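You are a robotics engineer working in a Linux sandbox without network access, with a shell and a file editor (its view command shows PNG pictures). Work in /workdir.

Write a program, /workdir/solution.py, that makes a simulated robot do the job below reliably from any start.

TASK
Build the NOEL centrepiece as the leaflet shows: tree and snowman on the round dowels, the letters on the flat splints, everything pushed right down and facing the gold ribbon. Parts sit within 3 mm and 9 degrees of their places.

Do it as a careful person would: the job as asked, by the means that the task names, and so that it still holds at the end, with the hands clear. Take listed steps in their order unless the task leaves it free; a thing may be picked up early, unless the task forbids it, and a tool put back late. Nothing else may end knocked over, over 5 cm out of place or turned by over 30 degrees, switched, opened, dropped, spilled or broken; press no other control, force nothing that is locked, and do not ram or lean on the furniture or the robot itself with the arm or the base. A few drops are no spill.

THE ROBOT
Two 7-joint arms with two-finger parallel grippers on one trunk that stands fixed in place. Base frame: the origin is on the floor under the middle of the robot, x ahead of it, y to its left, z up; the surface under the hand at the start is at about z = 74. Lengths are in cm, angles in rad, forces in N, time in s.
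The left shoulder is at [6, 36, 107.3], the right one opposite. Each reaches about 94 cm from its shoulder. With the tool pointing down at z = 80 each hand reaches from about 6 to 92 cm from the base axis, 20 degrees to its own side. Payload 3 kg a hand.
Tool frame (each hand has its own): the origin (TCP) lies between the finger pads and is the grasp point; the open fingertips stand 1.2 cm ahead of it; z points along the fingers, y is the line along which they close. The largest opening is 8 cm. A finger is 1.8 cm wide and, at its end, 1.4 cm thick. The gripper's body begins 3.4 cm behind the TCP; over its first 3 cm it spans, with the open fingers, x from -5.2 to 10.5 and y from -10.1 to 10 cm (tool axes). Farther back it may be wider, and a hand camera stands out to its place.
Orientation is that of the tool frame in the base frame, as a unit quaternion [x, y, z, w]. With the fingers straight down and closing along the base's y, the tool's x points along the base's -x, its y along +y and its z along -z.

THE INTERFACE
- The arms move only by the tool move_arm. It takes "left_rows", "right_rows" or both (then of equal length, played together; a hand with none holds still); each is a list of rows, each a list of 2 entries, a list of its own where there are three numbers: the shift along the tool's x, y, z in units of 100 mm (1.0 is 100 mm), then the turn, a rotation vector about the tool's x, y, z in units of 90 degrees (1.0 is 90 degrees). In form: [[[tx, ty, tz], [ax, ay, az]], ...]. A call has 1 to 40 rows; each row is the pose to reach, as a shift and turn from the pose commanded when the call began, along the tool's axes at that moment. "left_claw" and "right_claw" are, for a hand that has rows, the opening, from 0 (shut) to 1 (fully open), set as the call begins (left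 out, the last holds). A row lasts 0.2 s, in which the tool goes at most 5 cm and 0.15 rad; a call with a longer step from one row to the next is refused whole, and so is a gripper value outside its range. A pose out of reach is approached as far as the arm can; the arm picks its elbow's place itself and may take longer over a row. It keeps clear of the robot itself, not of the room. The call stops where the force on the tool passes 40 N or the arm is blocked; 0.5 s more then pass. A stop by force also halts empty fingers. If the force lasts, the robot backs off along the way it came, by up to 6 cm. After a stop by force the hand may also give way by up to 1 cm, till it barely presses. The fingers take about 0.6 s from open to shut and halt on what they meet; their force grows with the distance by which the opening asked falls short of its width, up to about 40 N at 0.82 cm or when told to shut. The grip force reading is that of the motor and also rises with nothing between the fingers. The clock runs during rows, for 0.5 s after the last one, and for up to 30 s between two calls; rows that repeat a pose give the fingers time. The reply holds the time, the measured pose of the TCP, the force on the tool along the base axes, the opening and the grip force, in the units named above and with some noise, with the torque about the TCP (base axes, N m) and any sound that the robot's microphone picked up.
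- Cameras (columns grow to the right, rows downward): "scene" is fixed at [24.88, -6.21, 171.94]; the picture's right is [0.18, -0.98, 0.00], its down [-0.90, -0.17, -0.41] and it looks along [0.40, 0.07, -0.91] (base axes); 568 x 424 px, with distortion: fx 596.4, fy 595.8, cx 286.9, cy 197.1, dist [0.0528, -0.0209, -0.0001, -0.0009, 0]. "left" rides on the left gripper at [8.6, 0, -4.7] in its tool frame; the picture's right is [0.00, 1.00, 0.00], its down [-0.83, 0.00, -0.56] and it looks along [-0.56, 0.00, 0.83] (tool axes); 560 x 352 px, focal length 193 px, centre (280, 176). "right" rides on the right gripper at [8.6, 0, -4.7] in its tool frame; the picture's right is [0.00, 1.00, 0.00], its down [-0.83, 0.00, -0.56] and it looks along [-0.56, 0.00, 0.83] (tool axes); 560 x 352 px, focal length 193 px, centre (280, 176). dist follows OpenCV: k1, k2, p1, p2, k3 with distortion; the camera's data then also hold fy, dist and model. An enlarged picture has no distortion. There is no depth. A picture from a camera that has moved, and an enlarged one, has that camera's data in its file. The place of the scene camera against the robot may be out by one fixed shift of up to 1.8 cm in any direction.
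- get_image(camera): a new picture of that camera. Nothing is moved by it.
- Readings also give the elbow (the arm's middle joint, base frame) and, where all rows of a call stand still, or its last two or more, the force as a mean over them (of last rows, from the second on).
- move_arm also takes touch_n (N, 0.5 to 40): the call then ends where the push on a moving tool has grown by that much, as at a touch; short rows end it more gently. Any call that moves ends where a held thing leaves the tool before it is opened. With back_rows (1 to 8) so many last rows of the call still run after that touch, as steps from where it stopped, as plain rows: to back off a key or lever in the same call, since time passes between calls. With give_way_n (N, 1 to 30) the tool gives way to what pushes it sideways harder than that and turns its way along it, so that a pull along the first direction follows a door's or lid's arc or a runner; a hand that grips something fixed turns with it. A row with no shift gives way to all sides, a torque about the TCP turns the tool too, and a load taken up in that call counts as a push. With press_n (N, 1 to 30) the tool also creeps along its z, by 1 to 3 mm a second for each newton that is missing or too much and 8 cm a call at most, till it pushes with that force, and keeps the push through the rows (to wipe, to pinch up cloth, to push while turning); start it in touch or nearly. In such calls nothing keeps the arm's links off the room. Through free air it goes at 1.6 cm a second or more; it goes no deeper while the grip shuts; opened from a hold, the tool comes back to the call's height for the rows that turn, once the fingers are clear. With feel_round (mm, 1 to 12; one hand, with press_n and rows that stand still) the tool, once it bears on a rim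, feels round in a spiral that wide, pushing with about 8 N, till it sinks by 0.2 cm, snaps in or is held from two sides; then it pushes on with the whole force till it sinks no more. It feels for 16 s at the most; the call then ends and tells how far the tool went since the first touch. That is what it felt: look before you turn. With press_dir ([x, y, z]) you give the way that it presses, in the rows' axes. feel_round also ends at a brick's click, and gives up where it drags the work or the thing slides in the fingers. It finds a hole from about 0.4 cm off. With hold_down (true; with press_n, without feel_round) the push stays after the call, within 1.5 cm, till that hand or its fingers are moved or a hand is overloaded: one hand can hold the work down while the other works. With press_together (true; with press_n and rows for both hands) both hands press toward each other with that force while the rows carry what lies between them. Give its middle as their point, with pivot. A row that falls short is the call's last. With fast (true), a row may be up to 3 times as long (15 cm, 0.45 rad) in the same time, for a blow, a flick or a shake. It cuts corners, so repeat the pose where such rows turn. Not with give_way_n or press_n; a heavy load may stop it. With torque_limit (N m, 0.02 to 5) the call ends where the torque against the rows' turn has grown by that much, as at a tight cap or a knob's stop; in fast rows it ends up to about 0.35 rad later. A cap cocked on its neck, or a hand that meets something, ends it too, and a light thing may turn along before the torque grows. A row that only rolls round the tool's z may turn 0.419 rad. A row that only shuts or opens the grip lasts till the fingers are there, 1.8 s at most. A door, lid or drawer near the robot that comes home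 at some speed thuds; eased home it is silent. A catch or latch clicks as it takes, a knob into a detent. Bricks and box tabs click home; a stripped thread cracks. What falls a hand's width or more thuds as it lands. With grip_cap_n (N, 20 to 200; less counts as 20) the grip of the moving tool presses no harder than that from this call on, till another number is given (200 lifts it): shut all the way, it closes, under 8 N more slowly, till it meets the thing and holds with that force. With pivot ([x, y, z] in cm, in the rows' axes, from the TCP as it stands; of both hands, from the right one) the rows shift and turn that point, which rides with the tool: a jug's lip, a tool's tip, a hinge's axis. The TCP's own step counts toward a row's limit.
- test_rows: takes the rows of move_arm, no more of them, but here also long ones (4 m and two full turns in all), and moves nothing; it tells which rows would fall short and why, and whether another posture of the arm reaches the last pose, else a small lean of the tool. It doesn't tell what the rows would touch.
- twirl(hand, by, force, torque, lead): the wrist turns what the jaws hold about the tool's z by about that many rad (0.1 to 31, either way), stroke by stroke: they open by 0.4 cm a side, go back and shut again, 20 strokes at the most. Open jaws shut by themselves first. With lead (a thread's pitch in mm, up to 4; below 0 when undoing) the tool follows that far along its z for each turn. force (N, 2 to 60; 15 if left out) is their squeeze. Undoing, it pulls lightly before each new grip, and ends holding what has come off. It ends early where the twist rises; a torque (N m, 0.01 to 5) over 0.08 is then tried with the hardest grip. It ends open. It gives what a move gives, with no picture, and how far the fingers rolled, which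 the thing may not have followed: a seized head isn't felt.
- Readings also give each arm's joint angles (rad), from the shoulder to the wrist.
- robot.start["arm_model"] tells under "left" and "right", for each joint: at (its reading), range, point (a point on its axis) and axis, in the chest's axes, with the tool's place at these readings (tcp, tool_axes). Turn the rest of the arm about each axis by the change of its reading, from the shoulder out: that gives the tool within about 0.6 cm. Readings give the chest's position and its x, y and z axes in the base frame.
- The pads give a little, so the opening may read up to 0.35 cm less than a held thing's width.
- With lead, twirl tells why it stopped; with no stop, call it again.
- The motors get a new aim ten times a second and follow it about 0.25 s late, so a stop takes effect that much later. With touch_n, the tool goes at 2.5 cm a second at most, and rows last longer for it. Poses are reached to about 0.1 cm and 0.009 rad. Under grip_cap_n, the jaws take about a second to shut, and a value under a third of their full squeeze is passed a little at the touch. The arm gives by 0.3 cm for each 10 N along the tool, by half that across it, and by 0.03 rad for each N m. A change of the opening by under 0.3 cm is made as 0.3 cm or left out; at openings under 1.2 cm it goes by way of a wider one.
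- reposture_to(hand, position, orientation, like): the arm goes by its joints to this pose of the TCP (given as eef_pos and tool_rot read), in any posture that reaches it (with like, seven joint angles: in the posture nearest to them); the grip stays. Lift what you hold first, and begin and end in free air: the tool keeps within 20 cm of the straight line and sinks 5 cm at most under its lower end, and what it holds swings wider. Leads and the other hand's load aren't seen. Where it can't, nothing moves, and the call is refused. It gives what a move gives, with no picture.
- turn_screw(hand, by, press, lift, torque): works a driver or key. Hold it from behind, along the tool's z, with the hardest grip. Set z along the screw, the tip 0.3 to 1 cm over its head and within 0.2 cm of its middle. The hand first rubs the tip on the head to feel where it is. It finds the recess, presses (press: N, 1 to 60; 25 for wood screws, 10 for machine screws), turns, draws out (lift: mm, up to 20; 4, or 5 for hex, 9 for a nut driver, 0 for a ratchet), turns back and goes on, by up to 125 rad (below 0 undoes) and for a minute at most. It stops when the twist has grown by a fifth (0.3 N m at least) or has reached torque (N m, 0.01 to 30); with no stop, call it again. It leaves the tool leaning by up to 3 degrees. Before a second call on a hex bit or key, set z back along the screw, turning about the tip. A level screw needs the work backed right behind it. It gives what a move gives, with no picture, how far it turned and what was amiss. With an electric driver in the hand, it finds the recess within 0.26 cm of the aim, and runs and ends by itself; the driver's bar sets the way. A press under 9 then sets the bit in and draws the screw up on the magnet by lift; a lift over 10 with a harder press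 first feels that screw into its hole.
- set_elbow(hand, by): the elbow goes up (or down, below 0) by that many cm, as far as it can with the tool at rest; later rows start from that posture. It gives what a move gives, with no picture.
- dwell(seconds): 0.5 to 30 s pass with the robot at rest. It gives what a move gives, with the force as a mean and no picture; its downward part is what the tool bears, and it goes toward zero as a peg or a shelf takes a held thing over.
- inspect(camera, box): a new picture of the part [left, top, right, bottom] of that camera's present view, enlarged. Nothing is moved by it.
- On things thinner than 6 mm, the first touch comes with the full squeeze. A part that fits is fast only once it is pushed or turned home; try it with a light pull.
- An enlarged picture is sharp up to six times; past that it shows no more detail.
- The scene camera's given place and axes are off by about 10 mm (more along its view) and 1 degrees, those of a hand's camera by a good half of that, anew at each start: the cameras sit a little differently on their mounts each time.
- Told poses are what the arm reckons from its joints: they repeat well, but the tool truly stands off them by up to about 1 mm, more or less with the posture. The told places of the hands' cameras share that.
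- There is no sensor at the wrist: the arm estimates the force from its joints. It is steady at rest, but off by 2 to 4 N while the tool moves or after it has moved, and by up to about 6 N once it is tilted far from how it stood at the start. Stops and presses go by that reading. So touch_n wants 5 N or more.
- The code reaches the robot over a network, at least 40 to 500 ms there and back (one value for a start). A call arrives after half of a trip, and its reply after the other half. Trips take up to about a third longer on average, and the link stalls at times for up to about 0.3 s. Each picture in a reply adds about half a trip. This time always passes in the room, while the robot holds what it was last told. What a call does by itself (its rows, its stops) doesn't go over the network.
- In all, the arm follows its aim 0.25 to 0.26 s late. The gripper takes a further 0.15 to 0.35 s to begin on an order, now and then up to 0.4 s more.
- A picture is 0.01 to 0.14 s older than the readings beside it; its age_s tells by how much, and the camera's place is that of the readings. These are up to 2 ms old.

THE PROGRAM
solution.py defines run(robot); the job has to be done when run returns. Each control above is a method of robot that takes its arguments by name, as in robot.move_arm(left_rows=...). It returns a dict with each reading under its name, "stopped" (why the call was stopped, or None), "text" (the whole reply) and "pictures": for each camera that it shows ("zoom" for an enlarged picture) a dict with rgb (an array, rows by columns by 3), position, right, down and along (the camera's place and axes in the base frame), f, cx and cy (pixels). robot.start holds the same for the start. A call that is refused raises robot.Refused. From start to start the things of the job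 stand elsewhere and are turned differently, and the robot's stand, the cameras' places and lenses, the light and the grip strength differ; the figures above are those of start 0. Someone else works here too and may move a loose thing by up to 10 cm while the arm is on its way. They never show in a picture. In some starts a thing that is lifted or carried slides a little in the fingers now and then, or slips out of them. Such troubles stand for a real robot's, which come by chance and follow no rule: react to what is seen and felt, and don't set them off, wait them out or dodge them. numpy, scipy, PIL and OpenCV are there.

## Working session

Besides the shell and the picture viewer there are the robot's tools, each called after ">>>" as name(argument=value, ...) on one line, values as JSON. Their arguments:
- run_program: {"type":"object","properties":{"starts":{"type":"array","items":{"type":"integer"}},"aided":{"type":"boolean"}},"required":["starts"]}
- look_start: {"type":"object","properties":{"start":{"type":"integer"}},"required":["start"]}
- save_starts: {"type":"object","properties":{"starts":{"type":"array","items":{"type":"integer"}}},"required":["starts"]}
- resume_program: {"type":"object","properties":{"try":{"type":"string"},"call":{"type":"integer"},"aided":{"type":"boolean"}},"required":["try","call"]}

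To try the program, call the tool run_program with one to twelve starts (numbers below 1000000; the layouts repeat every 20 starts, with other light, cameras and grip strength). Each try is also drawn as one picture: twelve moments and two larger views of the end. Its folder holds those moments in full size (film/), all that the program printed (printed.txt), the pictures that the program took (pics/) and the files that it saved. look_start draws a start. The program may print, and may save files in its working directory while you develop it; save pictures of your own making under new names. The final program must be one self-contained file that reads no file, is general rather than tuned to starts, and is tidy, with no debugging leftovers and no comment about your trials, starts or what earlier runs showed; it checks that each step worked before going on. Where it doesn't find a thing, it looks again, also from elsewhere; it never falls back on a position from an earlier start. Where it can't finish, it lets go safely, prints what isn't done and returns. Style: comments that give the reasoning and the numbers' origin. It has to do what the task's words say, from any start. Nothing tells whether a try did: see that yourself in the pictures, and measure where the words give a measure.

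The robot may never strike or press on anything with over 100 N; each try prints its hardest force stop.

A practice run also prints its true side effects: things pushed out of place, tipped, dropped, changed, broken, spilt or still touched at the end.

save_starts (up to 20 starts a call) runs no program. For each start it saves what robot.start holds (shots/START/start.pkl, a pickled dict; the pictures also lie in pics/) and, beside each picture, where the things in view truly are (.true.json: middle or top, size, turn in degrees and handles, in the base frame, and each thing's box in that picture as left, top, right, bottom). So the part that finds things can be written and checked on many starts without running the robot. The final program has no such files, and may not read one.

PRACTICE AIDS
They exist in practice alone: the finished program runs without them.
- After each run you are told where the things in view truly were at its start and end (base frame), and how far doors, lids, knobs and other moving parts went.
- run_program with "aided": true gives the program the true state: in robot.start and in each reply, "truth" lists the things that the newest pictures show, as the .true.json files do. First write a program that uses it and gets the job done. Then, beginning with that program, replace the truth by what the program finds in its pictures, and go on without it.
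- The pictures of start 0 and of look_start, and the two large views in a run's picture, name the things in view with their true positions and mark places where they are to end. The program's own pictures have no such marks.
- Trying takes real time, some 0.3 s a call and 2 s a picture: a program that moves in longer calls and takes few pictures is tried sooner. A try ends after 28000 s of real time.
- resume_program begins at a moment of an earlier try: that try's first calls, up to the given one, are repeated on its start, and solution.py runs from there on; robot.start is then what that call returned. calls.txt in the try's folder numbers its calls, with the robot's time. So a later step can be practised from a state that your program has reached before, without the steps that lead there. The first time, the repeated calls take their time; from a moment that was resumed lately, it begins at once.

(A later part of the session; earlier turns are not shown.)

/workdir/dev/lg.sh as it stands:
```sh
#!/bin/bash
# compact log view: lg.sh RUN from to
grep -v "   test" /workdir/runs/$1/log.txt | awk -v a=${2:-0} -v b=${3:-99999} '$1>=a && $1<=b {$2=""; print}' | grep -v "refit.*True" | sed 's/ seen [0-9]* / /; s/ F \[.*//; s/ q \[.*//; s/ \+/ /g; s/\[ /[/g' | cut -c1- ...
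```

>>> run_program(starts=[113,114,115,116,117,118,119,120])

```text
start 113: the program ran to its end; ended at 2896 s after 1994 calls; force stops 0; side effects: none; picture: runs/060_start113/film.png
truly, at the start (base frame, cm): round bamboo dowel middle [64.1, 23.9, 80.4], turned -90.0 degrees; round bamboo dowel middle [64.1, 20.0, 80.4], turned -90.0 degrees; flat bamboo splint middle [44.3, 26.8, 76.5], turned -90.0 degrees; flat bamboo splint middle [44.3, 24.2, 76.5], turned -90.0 degrees; flat bamboo splint middle [44.3, 21.6, 76.5], turned -90.0 degrees; flat bamboo splint middle [44.3, 19.0, 76.5], turned -90.0 degrees; largest green tree tier middle [55.8, 14.0, 75.9], turned -90.0 degrees; large green tree tier middle [37.5, 17.1, 75.6], turned 152.0 degrees; small green tree tier middle [49.9, 20.6, 75.9], turned -111.0 degrees; smallest green tree tier middle [60.8, -11.0, 75.9], turned 170.0 degrees; gold tree star middle [64.2, 12.0, 77.1], turned -90.0 degrees; snowman body middle [61.6, -16.9, 77.1], turned -154.0 degrees; snowman head middle [60.1, -37.6, 76.6], turned -92.0 degrees; black snowman hat middle [66.7, -36.0, 75.9], turned -94.0 degrees; red letter n middle [48.3, -40.1, 78.0], turned -42.0 degrees; red letter o middle [44.5, -29.0, 78.0], turned 24.0 degrees
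truly, at the end (base frame, cm): flat bamboo splint middle [47.3, -14.0, 77.2], turned -90.0 degrees; largest green tree tier middle [53.4, 2.2, 78.7], turned -96.0 degrees; large green tree tier middle [53.4, 2.3, 80.7], turned 91.0 degrees; small green tree tier middle [53.4, 2.3, 82.7], turned -157.0 degrees; smallest green tree tier middle [53.4, 2.3, 84.7], turned 117.0 degrees; gold tree star middle [53.4, 2.3, 87.9], turned -91.0 degrees; snowman body middle [53.5, -12.1, 79.9], turned -90.0 degrees; snowman head middle [52.9, -12.1, 83.9], turned -90.0 degrees; black snowman hat middle [53.5, -12.1, 86.7], turned -45.0 degrees; red letter n middle [47.2, 3.9, 80.8], turned -90.0 degrees; red letter o middle [47.3, -2.4, 80.8], turned 91.0 degrees; red letter e middle [47.2, -8.4, 80.8], turned -90.0 degrees; red letter l middle [47.3, -14.0, 80.8], turned -90.0 degrees
the head: it has moved
the head: the hands can't meet
The centrepiece is built.

start 114: the program ran to its end; ended at 1643 s after 1471 calls; force stops 0; side effects: none; picture: runs/060_start114/film.png
truly, at the start (base frame, cm): round bamboo dowel middle [59.1, 23.9, 80.4], turned -90.0 degrees; round bamboo dowel middle [59.3, 20.1, 80.4], turned -90.0 degrees; flat bamboo splint middle [39.3, 26.8, 76.5], turned -90.0 degrees; flat bamboo splint middle [39.3, 24.2, 76.5], turned -90.0 degrees; flat bamboo splint middle [39.3, 21.6, 76.5], turned -90.0 degrees; largest green tree tier middle [50.8, 14.0, 75.9], turned -90.0 degrees; large green tree tier middle [51.3, 29.8, 75.9], turned -5.0 degrees; small green tree tier middle [34.9, 33.9, 75.6], turned 168.0 degrees; smallest green tree tier middle [43.0, 17.1, 75.9], turned 124.0 degrees; gold tree star middle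 [59.2, 12.0, 77.1], turned -90.0 degrees; snowman body middle [56.9, -20.4, 77.1], turned 35.0 degrees; snowman head middle [55.4, -30.5, 76.6], turned 100.0 degrees; black snowman hat middle [57.0, -40.7, 75.9], turned 121.0 degrees; red letter n middle [56.6, -35.5, 78.0], turned -6.0 degrees; red letter o middle [40.9, -23.6, 78.0], turned -177.0 degrees; red letter e middle [41.6, -36.7, 78.0], turned 56.0 degrees
truly, at the end (base frame, cm): flat bamboo splint middle [42.3, -14.1, 77.2], turned 90.0 degrees; largest green tree tier middle [48.4, 2.1, 78.7], turned -135.0 degrees; large green tree tier middle [48.5, 2.1, 80.7], turned -41.0 degrees; small green tree tier middle [48.5, 2.1, 82.7], turned 33.0 degrees; smallest green tree tier middle [48.5, 2.1, 84.7], turned 33.0 degrees; gold tree star middle [48.5, 2.1, 87.9], turned -88.0 degrees; snowman body middle [48.5, -12.2, 79.9], turned -90.0 degrees; snowman head middle [47.9, -12.2, 83.9], turned -90.0 degrees; black snowman hat middle [48.5, -12.2, 86.7], turned 111.0 degrees; red letter n middle [42.3, 3.8, 80.8], turned -90.0 degrees; red letter o middle [42.3, -2.5, 80.8], turned -90.0 degrees; red letter e middle [42.3, -8.5, 80.8], turned -90.0 degrees; red letter l middle [42.2, -14.2, 80.8], turned -90.0 degrees
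the head: it is turned
The centrepiece is built.

start 115: the program ran to its end; ended at 2150 s after 1513 calls; force stops 0; side effects: none; picture: runs/060_start115/film.png
truly, at the start (base frame, cm): round bamboo dowel middle [59.1, 23.9, 80.4], turned -90.0 degrees; round bamboo dowel middle [59.3, 20.1, 80.4], turned -90.0 degrees; flat bamboo splint middle [39.3, 26.8, 76.5], turned -90.0 degrees; flat bamboo splint middle [39.3, 24.2, 76.5], turned -90.0 degrees; flat bamboo splint middle [39.3, 21.6, 76.5], turned -90.0 degrees; flat bamboo splint middle [39.3, 19.0, 76.5], turned -90.0 degrees; largest green tree tier middle [53.2, 18.2, 75.9], turned -155.0 degrees; large green tree tier middle [36.2, 32.6, 75.9], turned -103.0 degrees; small green tree tier middle [58.2, 31.9, 75.9], turned 52.0 degrees; smallest green tree tier middle [42.8, 18.8, 75.9], turned -93.0 degrees; gold tree star middle [59.2, 12.0, 77.1], turned -90.0 degrees; snowman body middle [57.1, -20.9, 77.1], turned 24.0 degrees; snowman head middle [51.7, -41.3, 76.6], turned 33.0 degrees; black snowman hat middle [64.6, -36.2, 75.7], turned 57.0 degrees; red letter n middle [49.8, -34.3, 78.0], turned -90.0 degrees; red letter o middle [44.0, -29.3, 78.0], turned -67.0 degrees
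truly, at the end (base frame, cm): flat bamboo splint middle [42.3, -8.5, 77.2], turned -90.0 degrees; flat bamboo splint middle [42.3, -14.2, 77.2], turned -90.0 degrees; largest green tree tier middle [48.5, 2.1, 78.7], turned 139.0 degrees; large green tree tier middle [48.5, 2.1, 80.7], turned -136.0 degrees; small green tree tier middle [48.5, 2.1, 82.7], turned -4.0 degrees; smallest green tree tier middle [48.5, 2.1, 84.7], turned -179.0 degrees; gold tree star middle [48.5, 2.1, 87.9], turned -89.0 degrees; snowman body middle [48.5, -12.2, 79.9], turned -90.0 degrees; snowman head middle [47.9, -12.2, 83.9], turned -90.0 degrees; black snowman hat middle [48.5, -12.2, 86.7], turned 114.0 degrees; red letter n middle [42.3, 3.8, 80.8], turned -90.0 degrees; red letter o middle [42.3, -2.5, 80.8], turned -90.0 degrees; red letter e middle [42.3, -8.4, 80.8], turned -90.0 degrees; red letter l middle [42.3, -14.2, 80.8], turned -90.0 degrees
The centrepiece is built.

start 116: the program ran to its end; ended at 2249 s after 1452 calls; force stops 0; side effects: none; picture: runs/060_start116/film.png
truly, at the start (base frame, cm): round bamboo dowel middle [64.1, 23.9, 80.4], turned -90.0 degrees; round bamboo dowel middle [64.1, 20.0, 80.4], turned -90.0 degrees; flat bamboo splint middle [44.3, 26.8, 76.5], turned -90.0 degrees; flat bamboo splint middle [44.3, 24.2, 76.5], turned -90.0 degrees; flat bamboo splint middle [44.3, 21.6, 76.5], turned -90.0 degrees; flat bamboo splint middle [44.3, 19.0, 76.5], turned -90.0 degrees; largest green tree tier middle [53.6, 17.9, 75.9], turned -1.0 degrees; large green tree tier middle [51.4, 28.0, 75.9], turned -6.0 degrees; small green tree tier middle [59.5, 32.2, 75.9], turned 141.0 degrees; smallest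 green tree tier middle [47.8, 13.8, 75.9], turned -90.0 degrees; gold tree star middle [64.2, 12.0, 77.1], turned -90.0 degrees; snowman body middle [61.7, -15.3, 77.1], turned 67.0 degrees; snowman head middle [61.7, -38.4, 76.6], turned 112.0 degrees; black snowman hat middle [50.4, -39.8, 75.9], turned -27.0 degrees; red letter n middle [55.2, -35.2, 78.0], turned 95.0 degrees; red letter o middle [46.3, -25.4, 78.0], turned -90.0 degrees
truly, at the end (base frame, cm): flat bamboo splint middle [47.2, -14.1, 77.2], turned 90.0 degrees; largest green tree tier middle [53.5, 2.2, 78.7], turned -66.0 degrees; large green tree tier middle [53.5, 2.2, 80.7], turned -39.0 degrees; small green tree tier middle [53.5, 2.2, 82.7], turned 82.0 degrees; smallest green tree tier middle [53.4, 2.2, 84.7], turned -75.0 degrees; gold tree star middle [53.4, 2.2, 87.9], turned -90.0 degrees; snowman body middle [53.4, -12.2, 79.9], turned -87.0 degrees; snowman head middle [52.8, -12.3, 83.9], turned -87.0 degrees; black snowman hat middle [53.4, -12.2, 86.7], turned -124.0 degrees; red letter n middle [47.3, 3.8, 80.8], turned -90.0 degrees; red letter o middle [47.3, -2.4, 80.8], turned -90.0 degrees; red letter e middle [47.2, -8.5, 80.8], turned -90.0 degrees; red letter l middle [47.2, -14.1, 80.8], turned -90.0 degrees
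The centrepiece is built.

start 117: the program ran to its end; ended at 1774 s after 1462 calls; force stops 0; side effects: none; picture: runs/060_start117/film.png
truly, at the start (base frame, cm): round bamboo dowel middle [59.1, 28.9, 80.4], turned -90.0 degrees; round bamboo dowel middle [59.1, 25.0, 80.4], turned -90.0 degrees; flat bamboo splint middle [39.3, 31.8, 76.5], turned -90.0 degrees; flat bamboo splint middle [39.3, 29.2, 76.5], turned -90.0 degrees; flat bamboo splint middle [39.3, 26.6, 76.5], turned -90.0 degrees; flat bamboo splint middle [39.3, 24.0, 76.5], turned -90.0 degrees; largest green tree tier middle [50.8, 19.0, 75.9], turned -90.0 degrees; large green tree tier middle [54.2, 26.0, 75.9], turned 86.0 degrees; small green tree tier middle [33.2, 32.3, 75.7], turned -131.0 degrees; smallest green tree tier middle [42.8, 18.8, 75.9], turned -90.0 degrees; gold tree star middle [46.0, 24.7, 77.1], turned -171.0 degrees; snowman body middle [71.9, -30.0, 76.2], turned -129.0 degrees; snowman head middle [58.7, -24.5, 76.6], turned -90.0 degrees; black snowman hat middle [62.6, -36.6, 75.9], turned 79.0 degrees; red letter n middle [46.9, -34.8, 78.0], turned 30.0 degrees; red letter o middle [38.1, -21.7, 78.0], turned -13.0 degrees
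truly, at the end (base frame, cm): round bamboo dowel middle [48.4, -7.2, 81.0], turned -121.0 degrees; flat bamboo splint middle [39.3, 31.8, 76.5], turned -90.0 degrees; flat bamboo splint middle [39.3, 29.2, 76.5], turned -90.0 degrees; flat bamboo splint middle [39.3, 26.6, 76.5], turned -90.0 degrees; flat bamboo splint middle [39.3, 24.0, 76.5], turned -90.0 degrees; largest green tree tier middle [48.4, 7.3, 78.7], turned -107.0 degrees; large green tree tier middle [48.4, 7.3, 80.7], turned 30.0 degrees; small green tree tier middle [48.4, 7.3, 82.7], turned -98.0 degrees; smallest green tree tier middle [48.4, 7.3, 84.7], turned -75.0 degrees; gold tree star middle [48.4, 7.3, 87.9], turned 90.0 degrees; snowman body middle [48.4, -7.2, 79.9], turned -90.0 degrees; snowman head middle [53.9, -2.5, 76.8], turned 19.0 degrees; black snowman hat middle [62.6, -36.6, 75.9], turned 79.0 degrees; red letter n middle [46.9, -34.8, 78.0], turned 30.0 degrees; red letter o middle [38.1, -21.7, 78.0], turned -13.0 degrees; red letter e middle [38.8, -30.2, 78.0], turned 20.0 degrees
the small tier: it has moved
the head: it is not in the hand
the head: it is not where it seemed to be
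Not done: the head, the hat, the O's splint, the N's splint, the E's splint, the L's splint, the N, the L, the O, the E

start 118: the program ran to its end; ended at 1600 s after 1508 calls; force stops 0; side effects: none; picture: runs/060_start118/film.png
truly, at the start (base frame, cm): round bamboo dowel middle [59.1, 23.9, 80.4], turned -90.0 degrees; round bamboo dowel middle [59.1, 20.0, 80.4], turned -90.0 degrees; flat bamboo splint middle [39.3, 26.8, 76.5], turned -90.0 degrees; flat bamboo splint middle [39.3, 24.2, 76.5], turned -90.0 degrees; flat bamboo splint middle [39.3, 21.6, 76.5], turned -90.0 degrees; flat bamboo splint middle [39.3, 19.0, 76.5], turned -90.0 degrees; largest green tree tier middle [50.8, 14.0, 75.9], turned -90.0 degrees; large green tree tier middle [45.3, 23.1, 75.9], turned 180.0 degrees; small green tree tier middle [33.2, 30.7, 75.7], turned -88.0 degrees; smallest green tree tier middle [42.8, 13.8, 75.9], turned -90.0 degrees; gold tree star middle [59.2, 12.0, 77.1], turned -90.0 degrees; snowman body middle [57.6, -18.1, 77.1], turned -166.0 degrees; snowman head middle [61.8, -30.7, 76.6], turned -173.0 degrees; black snowman hat middle [62.1, -36.9, 75.9], turned 167.0 degrees; red letter n middle [51.4, -34.4, 78.0], turned 173.0 degrees; red letter o middle [44.5, -27.9, 78.0], turned -12.0 degrees
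truly, at the end (base frame, cm): flat bamboo splint middle [42.3, -8.5, 77.2], turned -90.0 degrees; flat bamboo splint middle [42.3, -14.1, 77.2], turned -90.0 degrees; largest green tree tier middle [48.5, 2.2, 78.7], turned -112.0 degrees; large green tree tier middle [48.5, 2.2, 80.7], turned 119.0 degrees; small green tree tier middle [48.5, 2.2, 82.7], turned 164.0 degrees; smallest green tree tier middle [48.4, 2.2, 84.7], turned -91.0 degrees; gold tree star middle [48.5, 2.2, 87.9], turned -92.0 degrees; snowman body middle [48.5, -12.2, 79.9], turned -90.0 degrees; snowman head middle [47.9, -12.2, 83.9], turned -90.0 degrees; black snowman hat middle [48.5, -12.2, 86.7], turned -149.0 degrees; red letter n middle [42.2, 3.8, 80.8], turned -90.0 degrees; red letter o middle [42.3, -2.4, 80.8], turned 90.0 degrees; red letter e middle [42.3, -8.5, 80.8], turned -90.0 degrees; red letter l middle [42.2, -14.1, 80.8], turned -90.0 degrees
The centrepiece is built.

start 119: the program ran to its end; ended at 2629 s after 2014 calls; force stops 4, the hardest at 40 N; side effects: none; picture: runs/060_start119/film.png
truly, at the start (base frame, cm): round bamboo dowel middle [54.1, 28.9, 80.4], turned -90.0 degrees; round bamboo dowel middle [54.3, 25.1, 80.4], turned -90.0 degrees; flat bamboo splint middle [34.3, 29.2, 76.5], turned -90.0 degrees; largest green tree tier middle [45.8, 19.0, 75.9], turned -90.0 degrees; large green tree tier middle [39.4, 34.0, 75.9], turned 70.0 degrees; small green tree tier middle [27.8, 28.3, 75.6], turned 137.0 degrees; smallest green tree tier middle [37.7, 21.4, 75.9], turned -124.0 degrees; gold tree star middle [54.2, 17.0, 77.1], turned -90.0 degrees; snowman body middle [52.2, -11.5, 77.1], turned 28.0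 degrees; snowman head middle [59.0, -34.7, 76.6], turned 33.0 degrees; black snowman hat middle [31.6, -30.2, 75.9], turned 177.0 degrees; red letter n middle [41.3, -31.1, 78.0], turned -134.0 degrees; red letter o middle [36.1, -23.3, 78.0], turned 174.0 degrees; red letter e middle [32.1, -36.3, 78.0], turned -104.0 degrees; red letter l middle [42.3, -21.7, 78.0], turned 126.0 degrees; centrepiece leaflet middle [72.4, -6.3, 87.3], turned -87.0 degrees
truly, at the end (base frame, cm): round bamboo dowel middle [43.4, -7.1, 81.0], turned -120.0 degrees; largest green tree tier middle [43.4, 7.4, 78.7], turned -106.0 degrees; large green tree tier middle [43.4, 7.4, 80.7], turned -8.0 degrees; small green tree tier middle [43.4, 7.5, 82.7], turned 26.0 degrees; smallest green tree tier middle [43.4, 7.5, 84.7], turned -141.0 degrees; gold tree star middle [43.4, 7.6, 88.0], turned -92.0 degrees; snowman body middle [43.4, -7.1, 79.9], turned -90.0 degrees; snowman head middle [55.1, -1.9, 76.6], turned 134.0 degrees; black snowman hat middle [31.6, -30.2, 75.9], turned 177.0 degrees; red letter n middle [41.3, -31.1, 78.0], turned -134.0 degrees; red letter o middle [36.1, -23.3, 78.0], turned 174.0 degrees; red letter e middle [32.1, -36.3, 78.0], turned -104.0 degrees; red letter l middle [42.3, -21.7, 78.0], turned 126.0 degrees
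the snowman's dowel: stopped in row 10 (left hand): the held thing left the tool; the commanded pose is now the measured one
the head: it has moved
the head: it is not in the hand
the head: it is not in the hand
the head: it is not in the hand
the head: it is not in the hand
Not done: the head, the hat, the O's splint, the N's splint, the E's splint, the L's splint, the N, the L, the O, the E

start 120: the program ran to its end; ended at 1553 s after 1436 calls; force stops 0; side effects: none; picture: runs/060_start120/film.png
truly, at the start (base frame, cm): round bamboo dowel middle [74.1, 23.9, 80.4], turned -90.0 degrees; round bamboo dowel middle [74.3, 20.1, 80.4], turned -90.0 degrees; flat bamboo splint middle [54.3, 26.8, 76.5], turned -90.0 degrees; flat bamboo splint middle [54.3, 24.2, 76.5], turned -90.0 degrees; flat bamboo splint middle [54.3, 21.6, 76.5], turned -90.0 degrees; flat bamboo splint middle [54.3, 19.0, 76.5], turned -90.0 degrees; largest green tree tier middle [65.8, 14.0, 75.9], turned -90.0 degrees; large green tree tier middle [48.1, 20.3, 75.7], turned 165.0 degrees; small green tree tier middle [68.3, 23.6, 75.9], turned 31.0 degrees; smallest green tree tier middle [60.3, 19.5, 75.9], turned -107.0 degrees; gold tree star middle [74.2, 12.0, 77.1], turned -90.0 degrees; snowman body middle [74.2, -21.5, 77.1], turned -90.0 degrees; snowman head middle [67.8, -34.6, 76.6], turned 95.0 degrees; black snowman hat middle [63.3, -42.0, 75.9], turned 147.0 degrees; red letter n middle [60.4, -30.0, 78.0], turned 110.0 degrees; red letter o middle [56.3, -25.3, 78.0], turned -90.0 degrees
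truly, at the end (base frame, cm): flat bamboo splint middle [57.3, 5.6, 77.2], turned -90.0 degrees; flat bamboo splint middle [57.3, -14.1, 77.2], turned -90.0 degrees; largest green tree tier middle [63.4, 2.2, 78.7], turned -105.0 degrees; large green tree tier middle [63.4, 2.2, 80.7], turned 109.0 degrees; small green tree tier middle [63.4, 2.2, 82.7], turned 5.0 degrees; smallest green tree tier middle [63.4, 2.2, 84.7], turned -137.0 degrees; gold tree star middle [63.4, 2.2, 87.9], turned -93.0 degrees; snowman body middle [63.5, -12.2, 79.9], turned -90.0 degrees; snowman head middle [62.9, -12.2, 83.9], turned -90.0 degrees; black snowman hat middle [63.5, -12.2, 86.7], turned 110.0 degrees; red letter n middle [57.2, 3.8, 80.8], turned -90.0 degrees; red letter o middle [57.2, -2.5, 80.8], turned -90.0 degrees; red letter e middle [57.3, -8.5, 80.8], turned -90.0 degrees; red letter l middle [57.3, -14.2, 80.8], turned -90.0 degrees
The centrepiece is built.
```

```bash
cd /workdir/dev; grep -n "BUILD 8" ../runs/060_start117/log.txt ../runs/060_start119/log.txt ../runs/060_start113/log.txt; ./lg.sh 060_start117 $(grep "BUILD 8" ../runs/060_start117/log.txt | awk '{print $1}') | head -90
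```

```text
../runs/060_start117/log.txt:157: 696   798 == BUILD 8 the head
../runs/060_start119/log.txt:197: 981  1185 == BUILD 8 the head
../runs/060_start113/log.txt:128: 564   779 == BUILD 8 the head
696 examine the body (array([-0.02, 0.07, 0.06]), 'yaw 0.2 tilt 0.1') [87] sc 0.82 seen 155
696 == BUILD 8 the head
708 study the head (array([58.7, -24.5, 76.7]), 'up', array([0., 0., 1.]), 'yaw 0') [88] sc 0.85 d [-0.03 0.02 0.1 ] r [-0.2 -0.3 0.1] n1
709 PICK the head right cost 0.91 w 3.9 open 5.3 at [-0. -0. 1.8] from [58.7 -24.5 76.7] yaw 45 to [48.4 -7.2 82.1] yaw 45 lean [0. -0.] rise 0.00
717 STOP row 3 (right hand): the held thing left the tool [] [59.2, -24.42, 76.93] [0.8, 0.0, 0.6]
723 close 2.90 True 2.9 2.4
724 hand w 2.9 N 2.4 rel [0.5 0.02 0.14] [0.6 -0.3 -0.7] [91] sc 0.84 n 1 z 77.01
730 STOP row 4 (right hand): the held thing left the tool [] [58.81, -24.85, 76.86] [-0.2, -0.2, 0.0]
738 close 2.90 True 2.74 2.7
739 hand w 2.74 N 2.7 rel [0.01 0.02 0.01] [0.5 -0.2 -0.6] [93] sc 0.81 n 1 z 76.93
742 hand w 2.75 N 3.0 rel [0.01 0.02 0.01] [0.5 -0.4 -0.7] [94] sc 0.87 n 1 z 79.92
751 sight [-0.03 0.1 0.07] [95] sc 0.97 d [0.01 -0.01 0.04] r [-0. 0.1 -0. ] n1
753 STOP ['heard: thud'] [48.37, -7.28, 92.49] [0.6, -0.5, 0.3]
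756 hand w 3.01 N 0.1 n 0 z 92.55
756 MISHAP in_hand it is not in the hand
756 MISHAP insert it is not in the hand
756 MISHAP step it is not in the hand
792 find: missing [] found [('the head', [60.0, -9.2, 76.5], 88)] cpu 2
806 study the head (array([60. , -9.1, 76.5]), 'up', array([-0.94, -0.33, -0. ]), 'yaw 70') [97] sc 0.93 d [-0. 0.02 0.03] r [-1.3 4.5 1. ] n1
806 planned in 28
806 DRAG the head [60.01 -9.1 76.49]
813 dragged to [62.31 -7.97 81.79]
839 find: missing [] found [('the head', [60.5, -9.0, 76.4], 66)] cpu 2
851 study the head (array([60.6, -9. , 76.5]), 'up', array([0.85, 0.28, -0.44]), 'yaw 147') [100] sc 0.89 d [0.03 0.05 -0.01] r [7.4 -2.7 0.4] n1
852 planned in 16
852 PICK the head right cost 0.52 w 3.9 open 5.3 at [-0. 0. 1.8] from [60.6 -9. 76.5] yaw -54 to [59.1 -9.1 77.5] yaw -54 lean [0. -8.] rise 0.00
865 close 2.90 True 2.93 3.1
866 hand w 2.93 N 3.1 rel [-0.71 0.34 0.18] [0. -0.5 1. ] [103] sc 0.65 n 78 z 77.01
871 STOP row 2 (right hand): the held thing left the tool [] [60.56, -8.68, 76.96] [-0.5, -0.7, 1.0]
881 close 2.90 True 2.84 2.9
882 hand w 2.84 N 2.9 rel [-0.02 0.44 0.02] [-0. 0.1 -0.4] [105] sc 0.64 n 78 z 77.04
885 hand w 2.84 N 2.8 rel [0.07 0.38 -0.01] [0. 0.1 0.4] [106] sc 0.81 n 1 z 79.99
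888 hand w 2.84 N 2.5 rel [-0.01 0.38 0.02] [0. -0.1 0.3] [107] sc 0.63 n 78 z 105.99
892 hand w 2.84 N 3.0 rel [0.02 0.37 0.03] [0.1 0.8 0.1] [108] sc 0.90 n 1 z 104.91
893 PRESENT the head left cost 9.76 w 3.9 open 5.1 at [-0.7 -0.2 2.2] from [60.7 -9. 76.5] yaw -165 to [48.4 -7.2 82.1] yaw -165 lean [15. -56.] rise 0.00 giver z [-0. 0.97 -0.23] 
903 close 2.90 True 2.93 5.5
904 STOP row 2 (left hand): the held thing left the tool [] [54.06, 0.11, 104.97] [-0.3, -0.4, 4.4]
906 withdraw right [(2.84, 1.8, array([-0.8, 0.3, 0. ])), (4.52, 0.1, array([-0.3, -0.5, 4.3]))]
913 hand w 2.84 N 2.4 rel [-0.61 -0.07 0.66] [0.1 11.3 -2. ] [109] sc 0.53 n 78 z 106.04
913 PUT AWAY
919 hand w 2.84 N 2.7 rel [-0.61 -0.08 0.67] [0.1 9.9 -2.6] [110] sc 0.60 n 78 z 82.42
921 let go w 2.84 2.2
941 study the head (array([59.8, -19.1, 76.7]), 'up', array([-0.02, -0.02, -1. ]), 'yaw -96') [111] sc 0.86 d [-0.08 0.1 0.05] r [6.8 -0.5 3.2] n1
942 PICK the head right cost 0.48 w 3.9 open 5.3 at [-0. -0. 1.8] from [59.8 -19.1 76.7] yaw 157 to [60.3 -18.9 78.4] yaw 157 lean [6. 1.] rise 0.00
950 STOP row 3 (right hand): the held thing left the tool [] [60.22, -18.98, 76.93] [0.1, -1.7, 0.9]
955 close 2.90 True 2.72 3.7
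956 hand w 2.72 N 3.7 rel [0.14 0.08 0.01] [0.1 -1.2 0. ] [114] sc 0.82 n 1 z 77.00
959 hand w 2.72 N 3.6 rel [0.14 0.08 0.01] [0.1 -1. -0. ] [115] sc 0.91 n 1 z 79.99
962 hand w 2.72 N 4.0 rel [0.05 0.07 0.04] [0.1 -0.7 -0.3] [116] sc 0.72 n 78 z 106.00
966 hand w 2.72 N 4.2 rel [0.13 0.08 0.02] [0.1 -1. -0.1] [117] sc 0.78 n 1 z 104.79
967 PRESENT the head left cost 0.78 w 3.9 open 5.1 at [-0. -0. 1.8] from [59.8 -19.1 76.6] yaw -45 to [48.4 -7.2 82.1] yaw -45 lean [-17. -17.] rise 0.00 giver z [0.37 0.9 -0.22] t
970 STOP row 4 (left hand): the held thing left the tool [] [53.88, 0.69, 104.82] [-3.3, -0.1, -1.0]
975 close 2.90 True 2.95 6.3
976 STOP row 2 (left hand): the held thing left the tool [] [54.11, -0.05, 104.83] [-0.9, 0.2, 1.5]
978 withdraw right [(2.93, 5.7, array([-1.9, -0.1, -0.9])), (4.54, 0.0, array([-0.9, 0.3, 1.7]))]
985 hand w 2.88 N 3.2 rel [-0.46 -0.05 0.64] [2.7 8.3 14.4] [118] sc 0.61 n 78 z 105.97
985 PUT AWAY
991 hand w 2.88 N 3.3 rel [-0.35 -0.04 0.59] [4.1 8.5 13.7] [119] sc 0.76 n 1 z 79.22
993 let go w 2.88 3.1
1000 untwist left [-0.12 -0.64 -0.28 2.27 -0.17 1.49 -0.33]
1038 find: missing [] found [('the head', [61.3, -11.7, 77.0], 114)] cpu 2
1038 study the head (array([61.3, -11.7, 77. ]), 'up', array([0.45, -0.8 , -0.41]), 'yaw -17')
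1039 planned in 18
1039 PICK the head right cost 0.68 w 3.9 open 5.3 at [-0. -0. 1.8] from [61.3 -11.7 77. ] yaw 164 to [60.8 -10.1 77.4] yaw 164 lean [-0. -23.] rise 0.00
1047 STOP row 4 (right hand): the held thing left the tool [] [61.51, -11.55, 76.93] [1.5, 0.2, -0.1]
1053 close 2.90 True 2.93 2.8
1054 hand w 2.93 N 2.8 rel [0.02 0.31 -0.02] [0.2 -0.6 -0.1] [123] sc 0.92 n 1 z 76.98
1057 hand w 2.93 N 2.9 rel [0.01 0.31 -0.02] [0.2 -0.4 -0.3] [124] sc 0.89 n 1 z 79.96
1059 STOP row 14 (right hand): the held thing left the tool [] [57.92, -18.23, 93.06] [0.5, -0.6, -1.1]
1061 hand w 2.93 N 2.3 rel [-0.28 0.27 0.1 ] [-1. 1.2 -2. ] [125] sc 0.64 n 78 z 105.93
1066 hand w 2.93 N 2.5 rel [-0.03 0.3 0.01] [-2.7 1.5 -2.6] [126] sc 0.74 n 1 z 105.04
1067 PRESENT the head left cost 4.63 w 3.9 open 5.1 at [-0. -0. 1.8] from [61.4 -11.7 77. ] yaw 15 to [48.4 -7.2 82.1] yaw 15 lean [-15. 56.] rise 0.00 giver z [-0. 0.91 -0.42] tak
1070 STOP row 3 (left hand): the held thing left the tool [] [54.17, 0.4, 104.76] [-1.4, 0.2, -1.3]
1075 close 2.85 True 2.84 8.2
1078 withdraw right [(2.74, 3.7, array([-1.5, 0.5, -1.2])), (4.54, 0.1, array([-0.4, -1.2, 3.3]))]
1084 untwist right [-0.12 -0.64 -0.28 2.26 -0.17 1.49 -0.34]
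1087 hand w 2.74 N 4.0 rel [-0.34 -0.12 0.24] [-0.9 -0.8 -12.9] [127] sc 0.67 n 78 z 106.02
1087 PUT AWAY
1093 hand w 2.74 N 3.8 rel [-0.25 -0.13 0.21] [-1.4 -0.5 -13.1] [128] sc 0.81 n 1 z 79.31
1095 let go w 2.74 4.0
1118 untwist right [-0.12 -0.64 -0.28 2.26 -0.17 1.5 -0.34]
1142 find: missing ['the head'] found [] cpu 2
1142 study the head
1142 MISHAP study it is not where it seemed to be
1142 MISHAP step it is not where it seemed to be
1149 untwist right [-0.12 -0.63 -0.28 2.26 -0.17 1.5 -0.34]
1173 find: missing ['the head'] found [] cpu 2
1176 untwist right [-0.12 -0.63 -0.28 2.26 -0.17 1.49 -0.34]
1202 find: missing ['the head'] found [] cpu 2
1205 untwist left [-0.12 -0.63 -0.29 2.26 -0.17 1.5 -0.34]
```

```bash
cd /workdir/dev; ./lg.sh 060_start119 $(grep "BUILD 8" ../runs/060_start119/log.txt | awk '{print $1}') | head -170
```

```text
981 examine the body (array([0.13, 0.06, 0.11]), 'yaw 1.0 tilt 0.9') [106] sc 0.80 seen 152
981 == BUILD 8 the head
993 study the head (array([59.1, -34.6, 76.7]), 'up', array([0., 0., 1.]), 'yaw 123') [107] sc 0.84 d [-0.03 -0.01 0.17] r [2.1 1.5 -0.4] n1
996 untwist right [-0.12 -0.63 -0.28 2.26 -0.17 1.49 -0.34]
997 PICK the head right cost 0.89 w 3.9 open 5.3 at [-0. -0. 1.8] from [59.1 -34.6 76.7] yaw 168 to [43.5 -7.1 82.1] yaw 45 lean [0. -0.] rise 0.00
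1006 STOP row 3 (right hand): the held thing left the tool [] [58.62, -34.26, 76.98] [0.6, 0.6, 0.1]
1015 close 2.90 True 2.96 1.9
1016 hand w 2.96 N 1.9 rel [0.63 0.03 0.2 ] [0.6 -8.3 -4.2] [110] sc 0.76 n 1 z 77.03
1020 refit the head False [111] sc 0.19 d [0.34 0.08 0.02] r [0.2 0.1 -3.7] n1
1020 MISHAP pick it has moved
1020 MISHAP pick it has moved
1020 MISHAP step it has moved
1050 find: missing [] found [('the head', [64.4, -35.1, 75.7], 0)] cpu 2
1062 study the head (array([64.4, -35.1, 75.8]), 'up', array([-0. , -0.03, -1. ]), 'yaw -53') [113] sc 0.88 d [0.01 -0.02 0.09] r [1.7 -3.2 2.8] n1
1063 PICK the head right cost 0.55 w 3.9 open 5.3 at [-0. -0. 1.8] from [64.4 -35.1 75.8] yaw -179 to [64.7 -34.7 77.5] yaw -179 lean [5. -12.] rise 0.00
1077 close 2.90 True 2.95 2.0
1078 hand w 2.95 N 2.0 rel [0.28 0.09 0.14] [0. 3.3 -0.8] [116] sc 0.85 n 1 z 76.11
1081 hand w 2.94 N 2.3 rel [0.23 0.08 0.16] [0.5 4.1 -1.4] [117] sc 0.75 n 1 z 79.08
1084 hand w 2.95 N 2.1 rel [0.24 0.09 0.16] [-0. 0.4 0.3] [118] sc 0.86 n 1 z 105.99
1088 hand w 2.94 N 1.9 rel [0.25 0.08 0.16] [-0.2 4.5 -0.7] [119] sc 0.83 n 1 z 104.92
1089 PRESENT the head left cost 0.75 w 3.9 open 5.1 at [-0. -0. 1.8] from [64.2 -35.2 75.7] yaw -45 to [43.5 -7.1 82.1] yaw -45 lean [-17. -17.] rise 0.00 giver z [0.38 0.9 -0.22] 
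1097 close 2.90 True 3.09 7.4
1098 STOP row 2 (left hand): the held thing left the tool [] [54.17, 0.05, 104.97] [-2.1, 2.2, -2.2]
1100 withdraw right [(2.89, 2.6, array([-0.4, 2.2, -0.4])), (4.49, 0.0, array([-2.1, 2.2, -2.3]))]
1107 hand w 2.89 N 2.6 rel [-0.1 0.02 0.13] [-1.3 3.4 -4.5] [120] sc 0.66 n 78 z 106.06
1107 PUT AWAY
1113 hand w 2.89 N 2.9 rel [-0.15 0.01 0.16] [-3.1 5.4 -5.1] [121] sc 0.85 n 1 z 79.28
1115 let go w 2.89 2.5
1159 find: missing [] found [('the head', [51.7, -21.0, 77.2], 114)] cpu 2
1159 study the head (array([51.7, -21. , 77.2]), 'up', array([-0.7 , 0.59, -0.4 ]), 'yaw -176')
1160 planned in 11
1160 PICK the head right cost 1.77 w 3.9 open 5.3 at [-0.3 0.1 1.5] from [51.7 -21. 77.2] yaw 40 to [52.8 -22.4 77.5] yaw 40 lean [-8. 32.] rise 0.00
1168 STOP row 4 (right hand): the held thing left the tool [] [51.86, -21.23, 77.34] [-1.7, 0.2, 1.8]
1173 close 2.90 True 2.96 3.0
1174 hand w 2.96 N 3.0 rel [-0.02 0.35 0.1 ] [-0.6 0.8 0.4] [125] sc 0.85 n 1 z 77.38
1177 hand w 2.96 N 2.1 rel [-0.02 0.36 0.1 ] [-0.3 0.9 0.1] [126] sc 0.88 n 1 z 80.37
1180 hand w 2.96 N 2.6 rel [-0.05 0.35 0.12] [-0.4 0.7 0.6] [127] sc 0.78 n 1 z 105.93
1184 hand w 2.96 N 2.7 rel [-0.04 0.36 0.12] [-0.4 0.6 0.7] [128] sc 0.78 n 1 z 104.89
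1185 PRESENT the head left cost 3.21 w 3.9 open 5.1 at [-0. -0. 1.8] from [51.7 -20.9 77. ] yaw 150 to [43.5 -7.1 82.1] yaw 150 lean [0. -0.] rise 0.00 giver z [0. 0.91 -0.42] take
1193 close 2.90 True 3.03 5.8
1194 STOP row 2 (left hand): the held thing left the tool [] [54.07, -0.02, 104.89] [-0.6, 5.0, -4.0]
1196 withdraw right [(2.92, 3.2, array([-1.8, 3. , 0. ])), (4.49, 0.0, array([-0.5, 5.1, -3.9]))]
1203 untwist left [-0.41 -0.19 0.59 2.28 0.12 1.03 0.12]
1204 hand w 2.91 N 3.2 rel [0.24 0.03 0.72] [0. -0.3 0.1] [129] sc 0.81 n 5 z 106.04
1204 PUT AWAY
1210 hand w 2.91 N 3.1 rel [0.3 0.02 0.68] [0. -1.5 -0.2] [130] sc 0.80 n 1 z 79.10
1212 let go w 2.91 2.4
1232 study the head (array([55. , -16.7, 76.7]), 'up', array([0. , 0.01, -1. ]), 'yaw -133') [131] sc 0.87 d [-0.06 0.18 0.08] r [5.4 4.2 4.6] n1
1235 untwist right [-0.12 -0.63 -0.29 2.26 -0.17 1.5 -0.34]
1236 PICK the head right cost 1.04 w 3.9 open 5.3 at [-0. -0. 1.8] from [55. -16.7 76.7] yaw -27 to [54.9 -16.3 78.5] yaw -27 lean [-2. 3.] rise 0.00
1244 STOP row 4 (right hand): the held thing left the tool [] [54.86, -16.28, 76.95] [-1.5, -1.0, 0.7]
1258 close 2.90 True 2.96 1.8
1259 hand w 2.96 N 1.8 rel [0.65 0.04 0.14] [0.1 0.6 -0.2] [134] sc 0.86 n 1 z 77.04
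1265 STOP row 4 (right hand): the held thing left the tool [] [54.14, -16.0, 77.0] [-1.6, -0.8, 1.6]
1270 close 2.90 True 2.89 2.2
1271 hand w 2.89 N 2.2 rel [-0.6 0.06 0.06] [0.1 0.7 -0.1] [136] sc 0.67 n 78 z 77.03
1283 close 2.90 True 2.89 2.8
1284 hand w 2.89 N 2.8 rel [-0.04 0.08 0.07] [0.1 0.6 -0.2] [138] sc 0.80 n 1 z 77.06
1285 STOP row 1 (right hand): the held thing left the tool [] [54.54, -16.2, 77.11] [-3.1, 0.1, 0.6]
1286 STOP row 4 (right hand): the held thing left the tool [] [54.61, -16.22, 78.66] [-2.7, 1.2, -0.7]
1289 hand w 2.91 N 2.7 rel [-0.01 0.06 0.13] [0.1 1. -0.2] [139] sc 0.90 n 1 z 80.02
1291 STOP row 1 (right hand): the held thing left the tool [] [54.6, -16.24, 79.97] [-1.5, 0.4, -0.6]
1293 hand w 2.91 N 3.1 rel [0.08 0.06 0.2 ] [0.1 0.8 -0.1] [140] sc 0.93 n 1 z 106.02
1296 STOP row 3 (right hand): the held thing left the tool [] [53.97, -22.46, 105.78] [0.0, -1.5, -1.4]
1298 hand w 2.89 N 2.5 rel [0.15 0.07 0.26] [0. 0.7 -0.1] [141] sc 0.91 n 1 z 104.86
1299 PRESENT the head left cost 0.99 w 3.9 open 5.1 at [-0. -0. 1.8] from [54.8 -16.6 76.6] yaw 45 to [43.5 -7.1 82.1] yaw 45 lean [-17. 17.] rise 0.00 giver z [-0. 0.97 -0.22] tak
1307 close 2.90 True 3.04 5.8
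1308 STOP row 1 (left hand): the held thing left the tool [] [53.88, 0.01, 104.84] [-1.0, 3.9, -4.5]
1310 withdraw right [(2.92, 11.3, array([-1.8, 3.1, 1.9])), (4.54, 0.0, array([-1.2, 4.2, -4. ]))]
1311 STOP ['heard: thud'] [53.89, -2.92, 105.53] [-1.7, 5.4, -5.0]
1319 hand w 2.92 N 0.0 n 0 z 105.97
1319 MISHAP in_hand it is not in the hand
1319 MISHAP hand_over it is not in the hand
1319 MISHAP step it is not in the hand
1355 find: missing [] found [('the head', [54.2, 1.5, 76.9], 114)] cpu 2
1367 study the head (array([54.2, 1.5, 76.9]), 'up', array([0.09, 0.9 , 0.43]), 'yaw 129') [143] sc 0.89 d [0.03 0. 0.07] r [0.6 1.7 0.2] n1
1367 planned in 12
1367 DRAG the head [54.21 1.48 76.93]
1374 dragged to [55.95 1.63 81.73]
1400 find: missing [] found [('the head', [54.2, 1.5, 76.9], 65)] cpu 2
1412 study the head (array([54.2, 1.5, 76.9]), 'up', array([0.09, 0.9 , 0.43]), 'yaw 129') [146] sc 0.89 d [0.02 -0.01 0.05] r [0.6 0.8 -0.1] n1
1413 planned in 12
1413 PICK the head left cost 1.18 w 3.9 open 5.3 at [-0. 0. 1.8] from [54.2 1.5 76.9] yaw 28 to [53.9 5.7 75.7] yaw -41 lean [-1. -9.] rise 0.00
1422 STOP row 4 (left hand): the held thing left the tool [] [53.98, 1.63, 77.01] [-1.3, 1.1, 1.2]
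1430 close 2.90 True 2.99 2.4
1431 hand w 2.99 N 2.4 rel [-0.06 0.33 0.11] [-0.8 0.5 0.3] [149] sc 0.89 n 1 z 76.98
1434 hand w 2.99 N 1.8 rel [-0.05 0.33 0.1 ] [-0.5 -0.3 0.6] [150] sc 0.86 n 1 z 79.94
1439 hand w 2.99 N 2.6 rel [-0.07 0.33 0.11] [-0.6 -1.7 1.2] [151] sc 0.73 n 1 z 78.55
1441 let go w 2.99 2.5
1483 find: missing [] found [('the head', [54.7, 6.7, 77.1], 65)] cpu 2
1483 study the head (array([54.7, 6.7, 77.1]), 'up', array([0.65, 0.63, 0.41]), 'yaw 44')
1483 planned in 12
1483 DRAG the head [54.71 6.66 77.07]
1489 play the arm fell short miss 1.11 0.007 trim [0. -0.02 0.1 ]
1490 dragged to [55.58 9.26 81.26]
1516 find: missing [] found [('the head', [54.7, 6.6, 77.0], 65)] cpu 2
1528 study the head (array([54.7, 6.6, 77.1]), 'up', array([0.64, 0.64, 0.42]), 'yaw 45') [155] sc 0.89 d [-0.01 0.01 0.03] r [-1.1 0.3 0. ] n1
1529 planned in 14
1529 PICK the head left cost 1.03 w 3.9 open 5.3 at [-0. -0. 1.8] from [54.7 6.6 77.1] yaw -130 to [56.6 0.9 76.5] yaw 2 lean [-4. -14.] rise 0.33
1542 close 2.90 True 2.94 1.5
1543 hand w 2.94 N 1.5 rel [0.09 0.04 0.1 ] [-0.3 2.5 -1.8] [158] sc 0.72 n 78 z 76.99
1546 hand w 2.94 N 2.3 rel [0.08 0.04 0.11] [-0.4 3.3 -2.6] [159] sc 0.76 n 1 z 79.96
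1551 hand w 2.94 N 1.9 rel [-0.16 0.01 0.01] [0. -2.4 -3.2] [160] sc 0.46 n 78 z 78.70
1553 let go w 2.94 2.0
1571 study the head (array([55.2, 1. , 77.1]), 'up', array([-0.91, 0.02, 0.42]), 'yaw 178') [161] sc 0.91 d [0.08 -0.1 -0.12] r [-5.6 -4.2 -5.1] n1
1574 untwist left [-0.12 -0.64 -0.28 2.26 -0.17 1.5 -0.34]
1575 planned in 13
1575 PICK the head right cost 1.58 w 3.9 open 5.3 at [-0.3 -0.1 2. ] from [55.2 1. 77.1] yaw 100 to [56.6 0.9 75.9] yaw 100 lean [-10. -12.] rise 0.00
1583 STOP row 4 (right hand): the held thing left the tool [] [54.93, 1.03, 77.37] [-0.4, -1.7, 2.0]
1593 close 2.90 True 2.99 2.5
1594 hand w 2.99 N 2.5 rel [-0.06 0.37 0.01] [2.2 0.8 3.4] [164] sc 0.83 n 1 z 77.42
1595 STOP row 7 (right hand): the held thing left the tool [] [54.97, 0.99, 80.38] [-1.8, -0.7, 1.6]
1600 hand w 2.94 N 0.0 n 0 z 85.10
1600 MISHAP in_hand it is not in the hand
1600 MISHAP pick it is not in the hand
1600 MISHAP pick it is not in the hand
1600 MISHAP step it is not in the hand
1636 find: missing [] found [('the head', [55.4, 1.0, 77.0], 65)] cpu 2
1648 study the head (array([55.4, 1. , 77.1]), 'up', array([-0.91, 0.01, 0.42]), 'yaw 179') [166] sc 0.91 d [-0.01 -0.02 0.06] r [2.1 1.5 1.3] n1
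1651 untwist left [-0.12 -0.64 -0.28 2.26 -0.17 1.5 -0.34]
1652 planned in 14
1652 PICK the head right cost 1.79 w 3.9 open 5.3 at [-0.3 -0.1 2. ] from [55.4 1. 77.1] yaw 101 to [56.8 1. 75.9] yaw 101 lean [-10. -12.] rise 0.00
1660 STOP row 4 (right hand): the held thing left the tool [] [55.09, 1.07, 77.35] [-0.7, -2.4, 2.1]
1668 close 2.90 True 2.96 2.0
1669 hand w 2.96 N 2.0 rel [-0.04 0.39 -0. ] [2.8 1.4 4. ] [169] sc 0.77 n 1 z 77.41
1672 hand w 2.96 N 2.6 rel [-0.13 0.39 0.06] [3. 2.5 3.4] [170] sc 0.84 n 1 z 83.90
1675 hand w 2.96 N 2.4 rel [-0.09 0.41 0.02] [3. 1.1 2.4] [171] sc 0.77 n 1 z 106.06
1679 hand w 2.95 N 2.7 rel [-0.08 0.37 0.03] [-0.2 0. -0.7] [172] sc 0.83 n 1 z 104.95
1680 PRESENT the head left cost 11.41 w 3.9 open 5.1 at [0.6 0.3 2.2] from [55.5 1. 77.2] yaw -150 to [43.5 -7.1 82.1] yaw -150 lean [-29. 50.] rise 0.00 giver z [0. 0.8 -0.6] take
1683 STOP row 4 (left hand): the held thing left the tool [] [53.72, 1.68, 105.47] [-0.5, 3.3, -0.3]
1693 close 2.89 True 2.73 3.8
1696 withdraw right [(2.96, 1.8, array([-0.1, 4.7, 1. ])), (4.51, 1.1, array([-1.8, 1.3, -3.9]))]
1697 STOP ['heard: thud'] [53.85, -2.46, 106.69] [-2.3, 2.2, -3.0]
1705 hand w 2.89 N 0.1 n 0 z 105.93
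1705 MISHAP in_hand it is not in the hand
1705 MISHAP hand_over it is not in the hand
1705 MISHAP step it is not in the hand
1741 find: missing [] found [('the head', [53.0, 3.3, 76.5], 179)] cpu 2
1753 study the head (array([53. , 3.3, 76.5]), 'up', array([-0. , 0.02, -1. ]), 'yaw 118') [174] sc 0.87 d [0.01 -0. 0.08] r [-0.5 -2. -0.2] n1
1754 PICK the head left cost 2.15 w 3.9 open 5.3 at [-0. -0. 1.8] from [53. 3.3 76.5] yaw 39 to [52.9 2.8 78.3] yaw 39 lean [-12. 6.] rise 0.00
1762 STOP row 4 (left hand): the held thing left the tool [] [52.93, 2.88, 76.96] [1.2, 2.2, -1.3]
1773 close 2.90 True 2.96 1.8
1774 hand w 2.96 N 1.8 rel [-0.01 0.07 0.11] [0.1 0.6 -0.2] [177] sc 0.79 n 1 z 76.92
1777 hand w 2.96 N 2.1 rel [-0.02 0.07 0.12] [0.3 1.1 0.1] [178] sc 0.80 n 1 z 87.48
1780 hand w 2.96 N 1.9 rel [0.01 0.07 0.09] [0.4 1.8 0.3] [179] sc 0.75 n 78 z 106.02
1784 hand w 2.96 N 2.6 rel [-0.04 0.07 0.13] [0.1 1.2 0. ] [180] sc 0.85 n 1 z 104.83
1785 PRESENT the head right cost 0.56 w 3.9 open 5.1 at [-0. -0. 1.8] from [53. 3.3 76.5] yaw -45 to [43.5 -7.1 82.1] yaw -45 lean [8. 8.] rise 0.00 giver z [0. -1. -0.01] taker z 
1793 close 2.90 True 3.03 6.1
1794 STOP row 1 (right hand): the held thing left the tool [] [54.06, -0.05, 105.07] [-0.2, 4.3, -0.4]
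1796 withdraw left [(4.54, 0.0, array([-0.6, 4. , -0.3])), (2.89, 22.7, array([-2.4, 4.7, -3. ]))]
1800 STOP row 8 (right hand): the held thing left the tool [] [49.14, 29.03, 110.34] [-1.1, 3.0, -0.1]
1801 STOP ['heard: thud'] [38.15, 53.97, 121.87] [1.1, 1.1, -0.8]
1806 hand w 2.92 N 0.1 n 0 z 106.00
1806 MISHAP in_hand it is not in the hand
1806 MISHAP hand_over it is not in the hand
1806 MISHAP step it is not in the hand
1842 find: missing ['the head'] found [] cpu 2
1845 untwist right [-0.12 -0.64 -0.29 2.26 -0.17 1.5 -0.34]
1871 find: missing [] found [('the head', [61.0, -2.7, 76.0], 90)] cpu 2
1874 untwist left [-0.15 -0.62 -0.26 2.26 -0.15 1.49 -0.36]
1886 study the head (array([61.2, -2.7, 76.3]), 'up', array([-0.68, -0.73, -0.01]), 'yaw -133') [183] sc 0.89 d [0.13 0.05 0.31] r [3.2 -5.8 -2.5] n1
1886 DRAG the head [61.21 -2.67 76.35]
1893 dragged to [60.83 -0.58 81.04]
1919 find: missing [] found [('the head', [61.3, -2.2, 76.2], 116)] cpu 2
1931 study the head (array([61.3, -2.2, 76.3]), 'up', array([-0.71, -0.57, 0.41]), 'yaw -141') [186] sc 0.90 d [0.02 -0.03 0.15] r [0.2 -0.2 -3.1] n1
1934 untwist right [-0.12 -0.63 -0.28 2.26 -0.17 1.5 -0.34]
1935 PICK the head left cost 2.01 w 3.9 open 5.3 at [-0. -0. 1.8] from [61.3 -2.2 76.3] yaw -3 to [55.2 -1.5 75.2] yaw 7 lean [-18. 5.] rise 0.33
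1944 STOP row 4 (left hand): the held thing left the tool [] [60.93, -2.37, 76.51] [1.0, 2.6, -1.5]
1949 close 2.90 True 2.98 2.3
1950 hand w 2.98 N 2.3 rel [0.2 -0.22 0.38] [0.7 1.9 0.2] [189] sc 0.60 n 78 z 76.65
```

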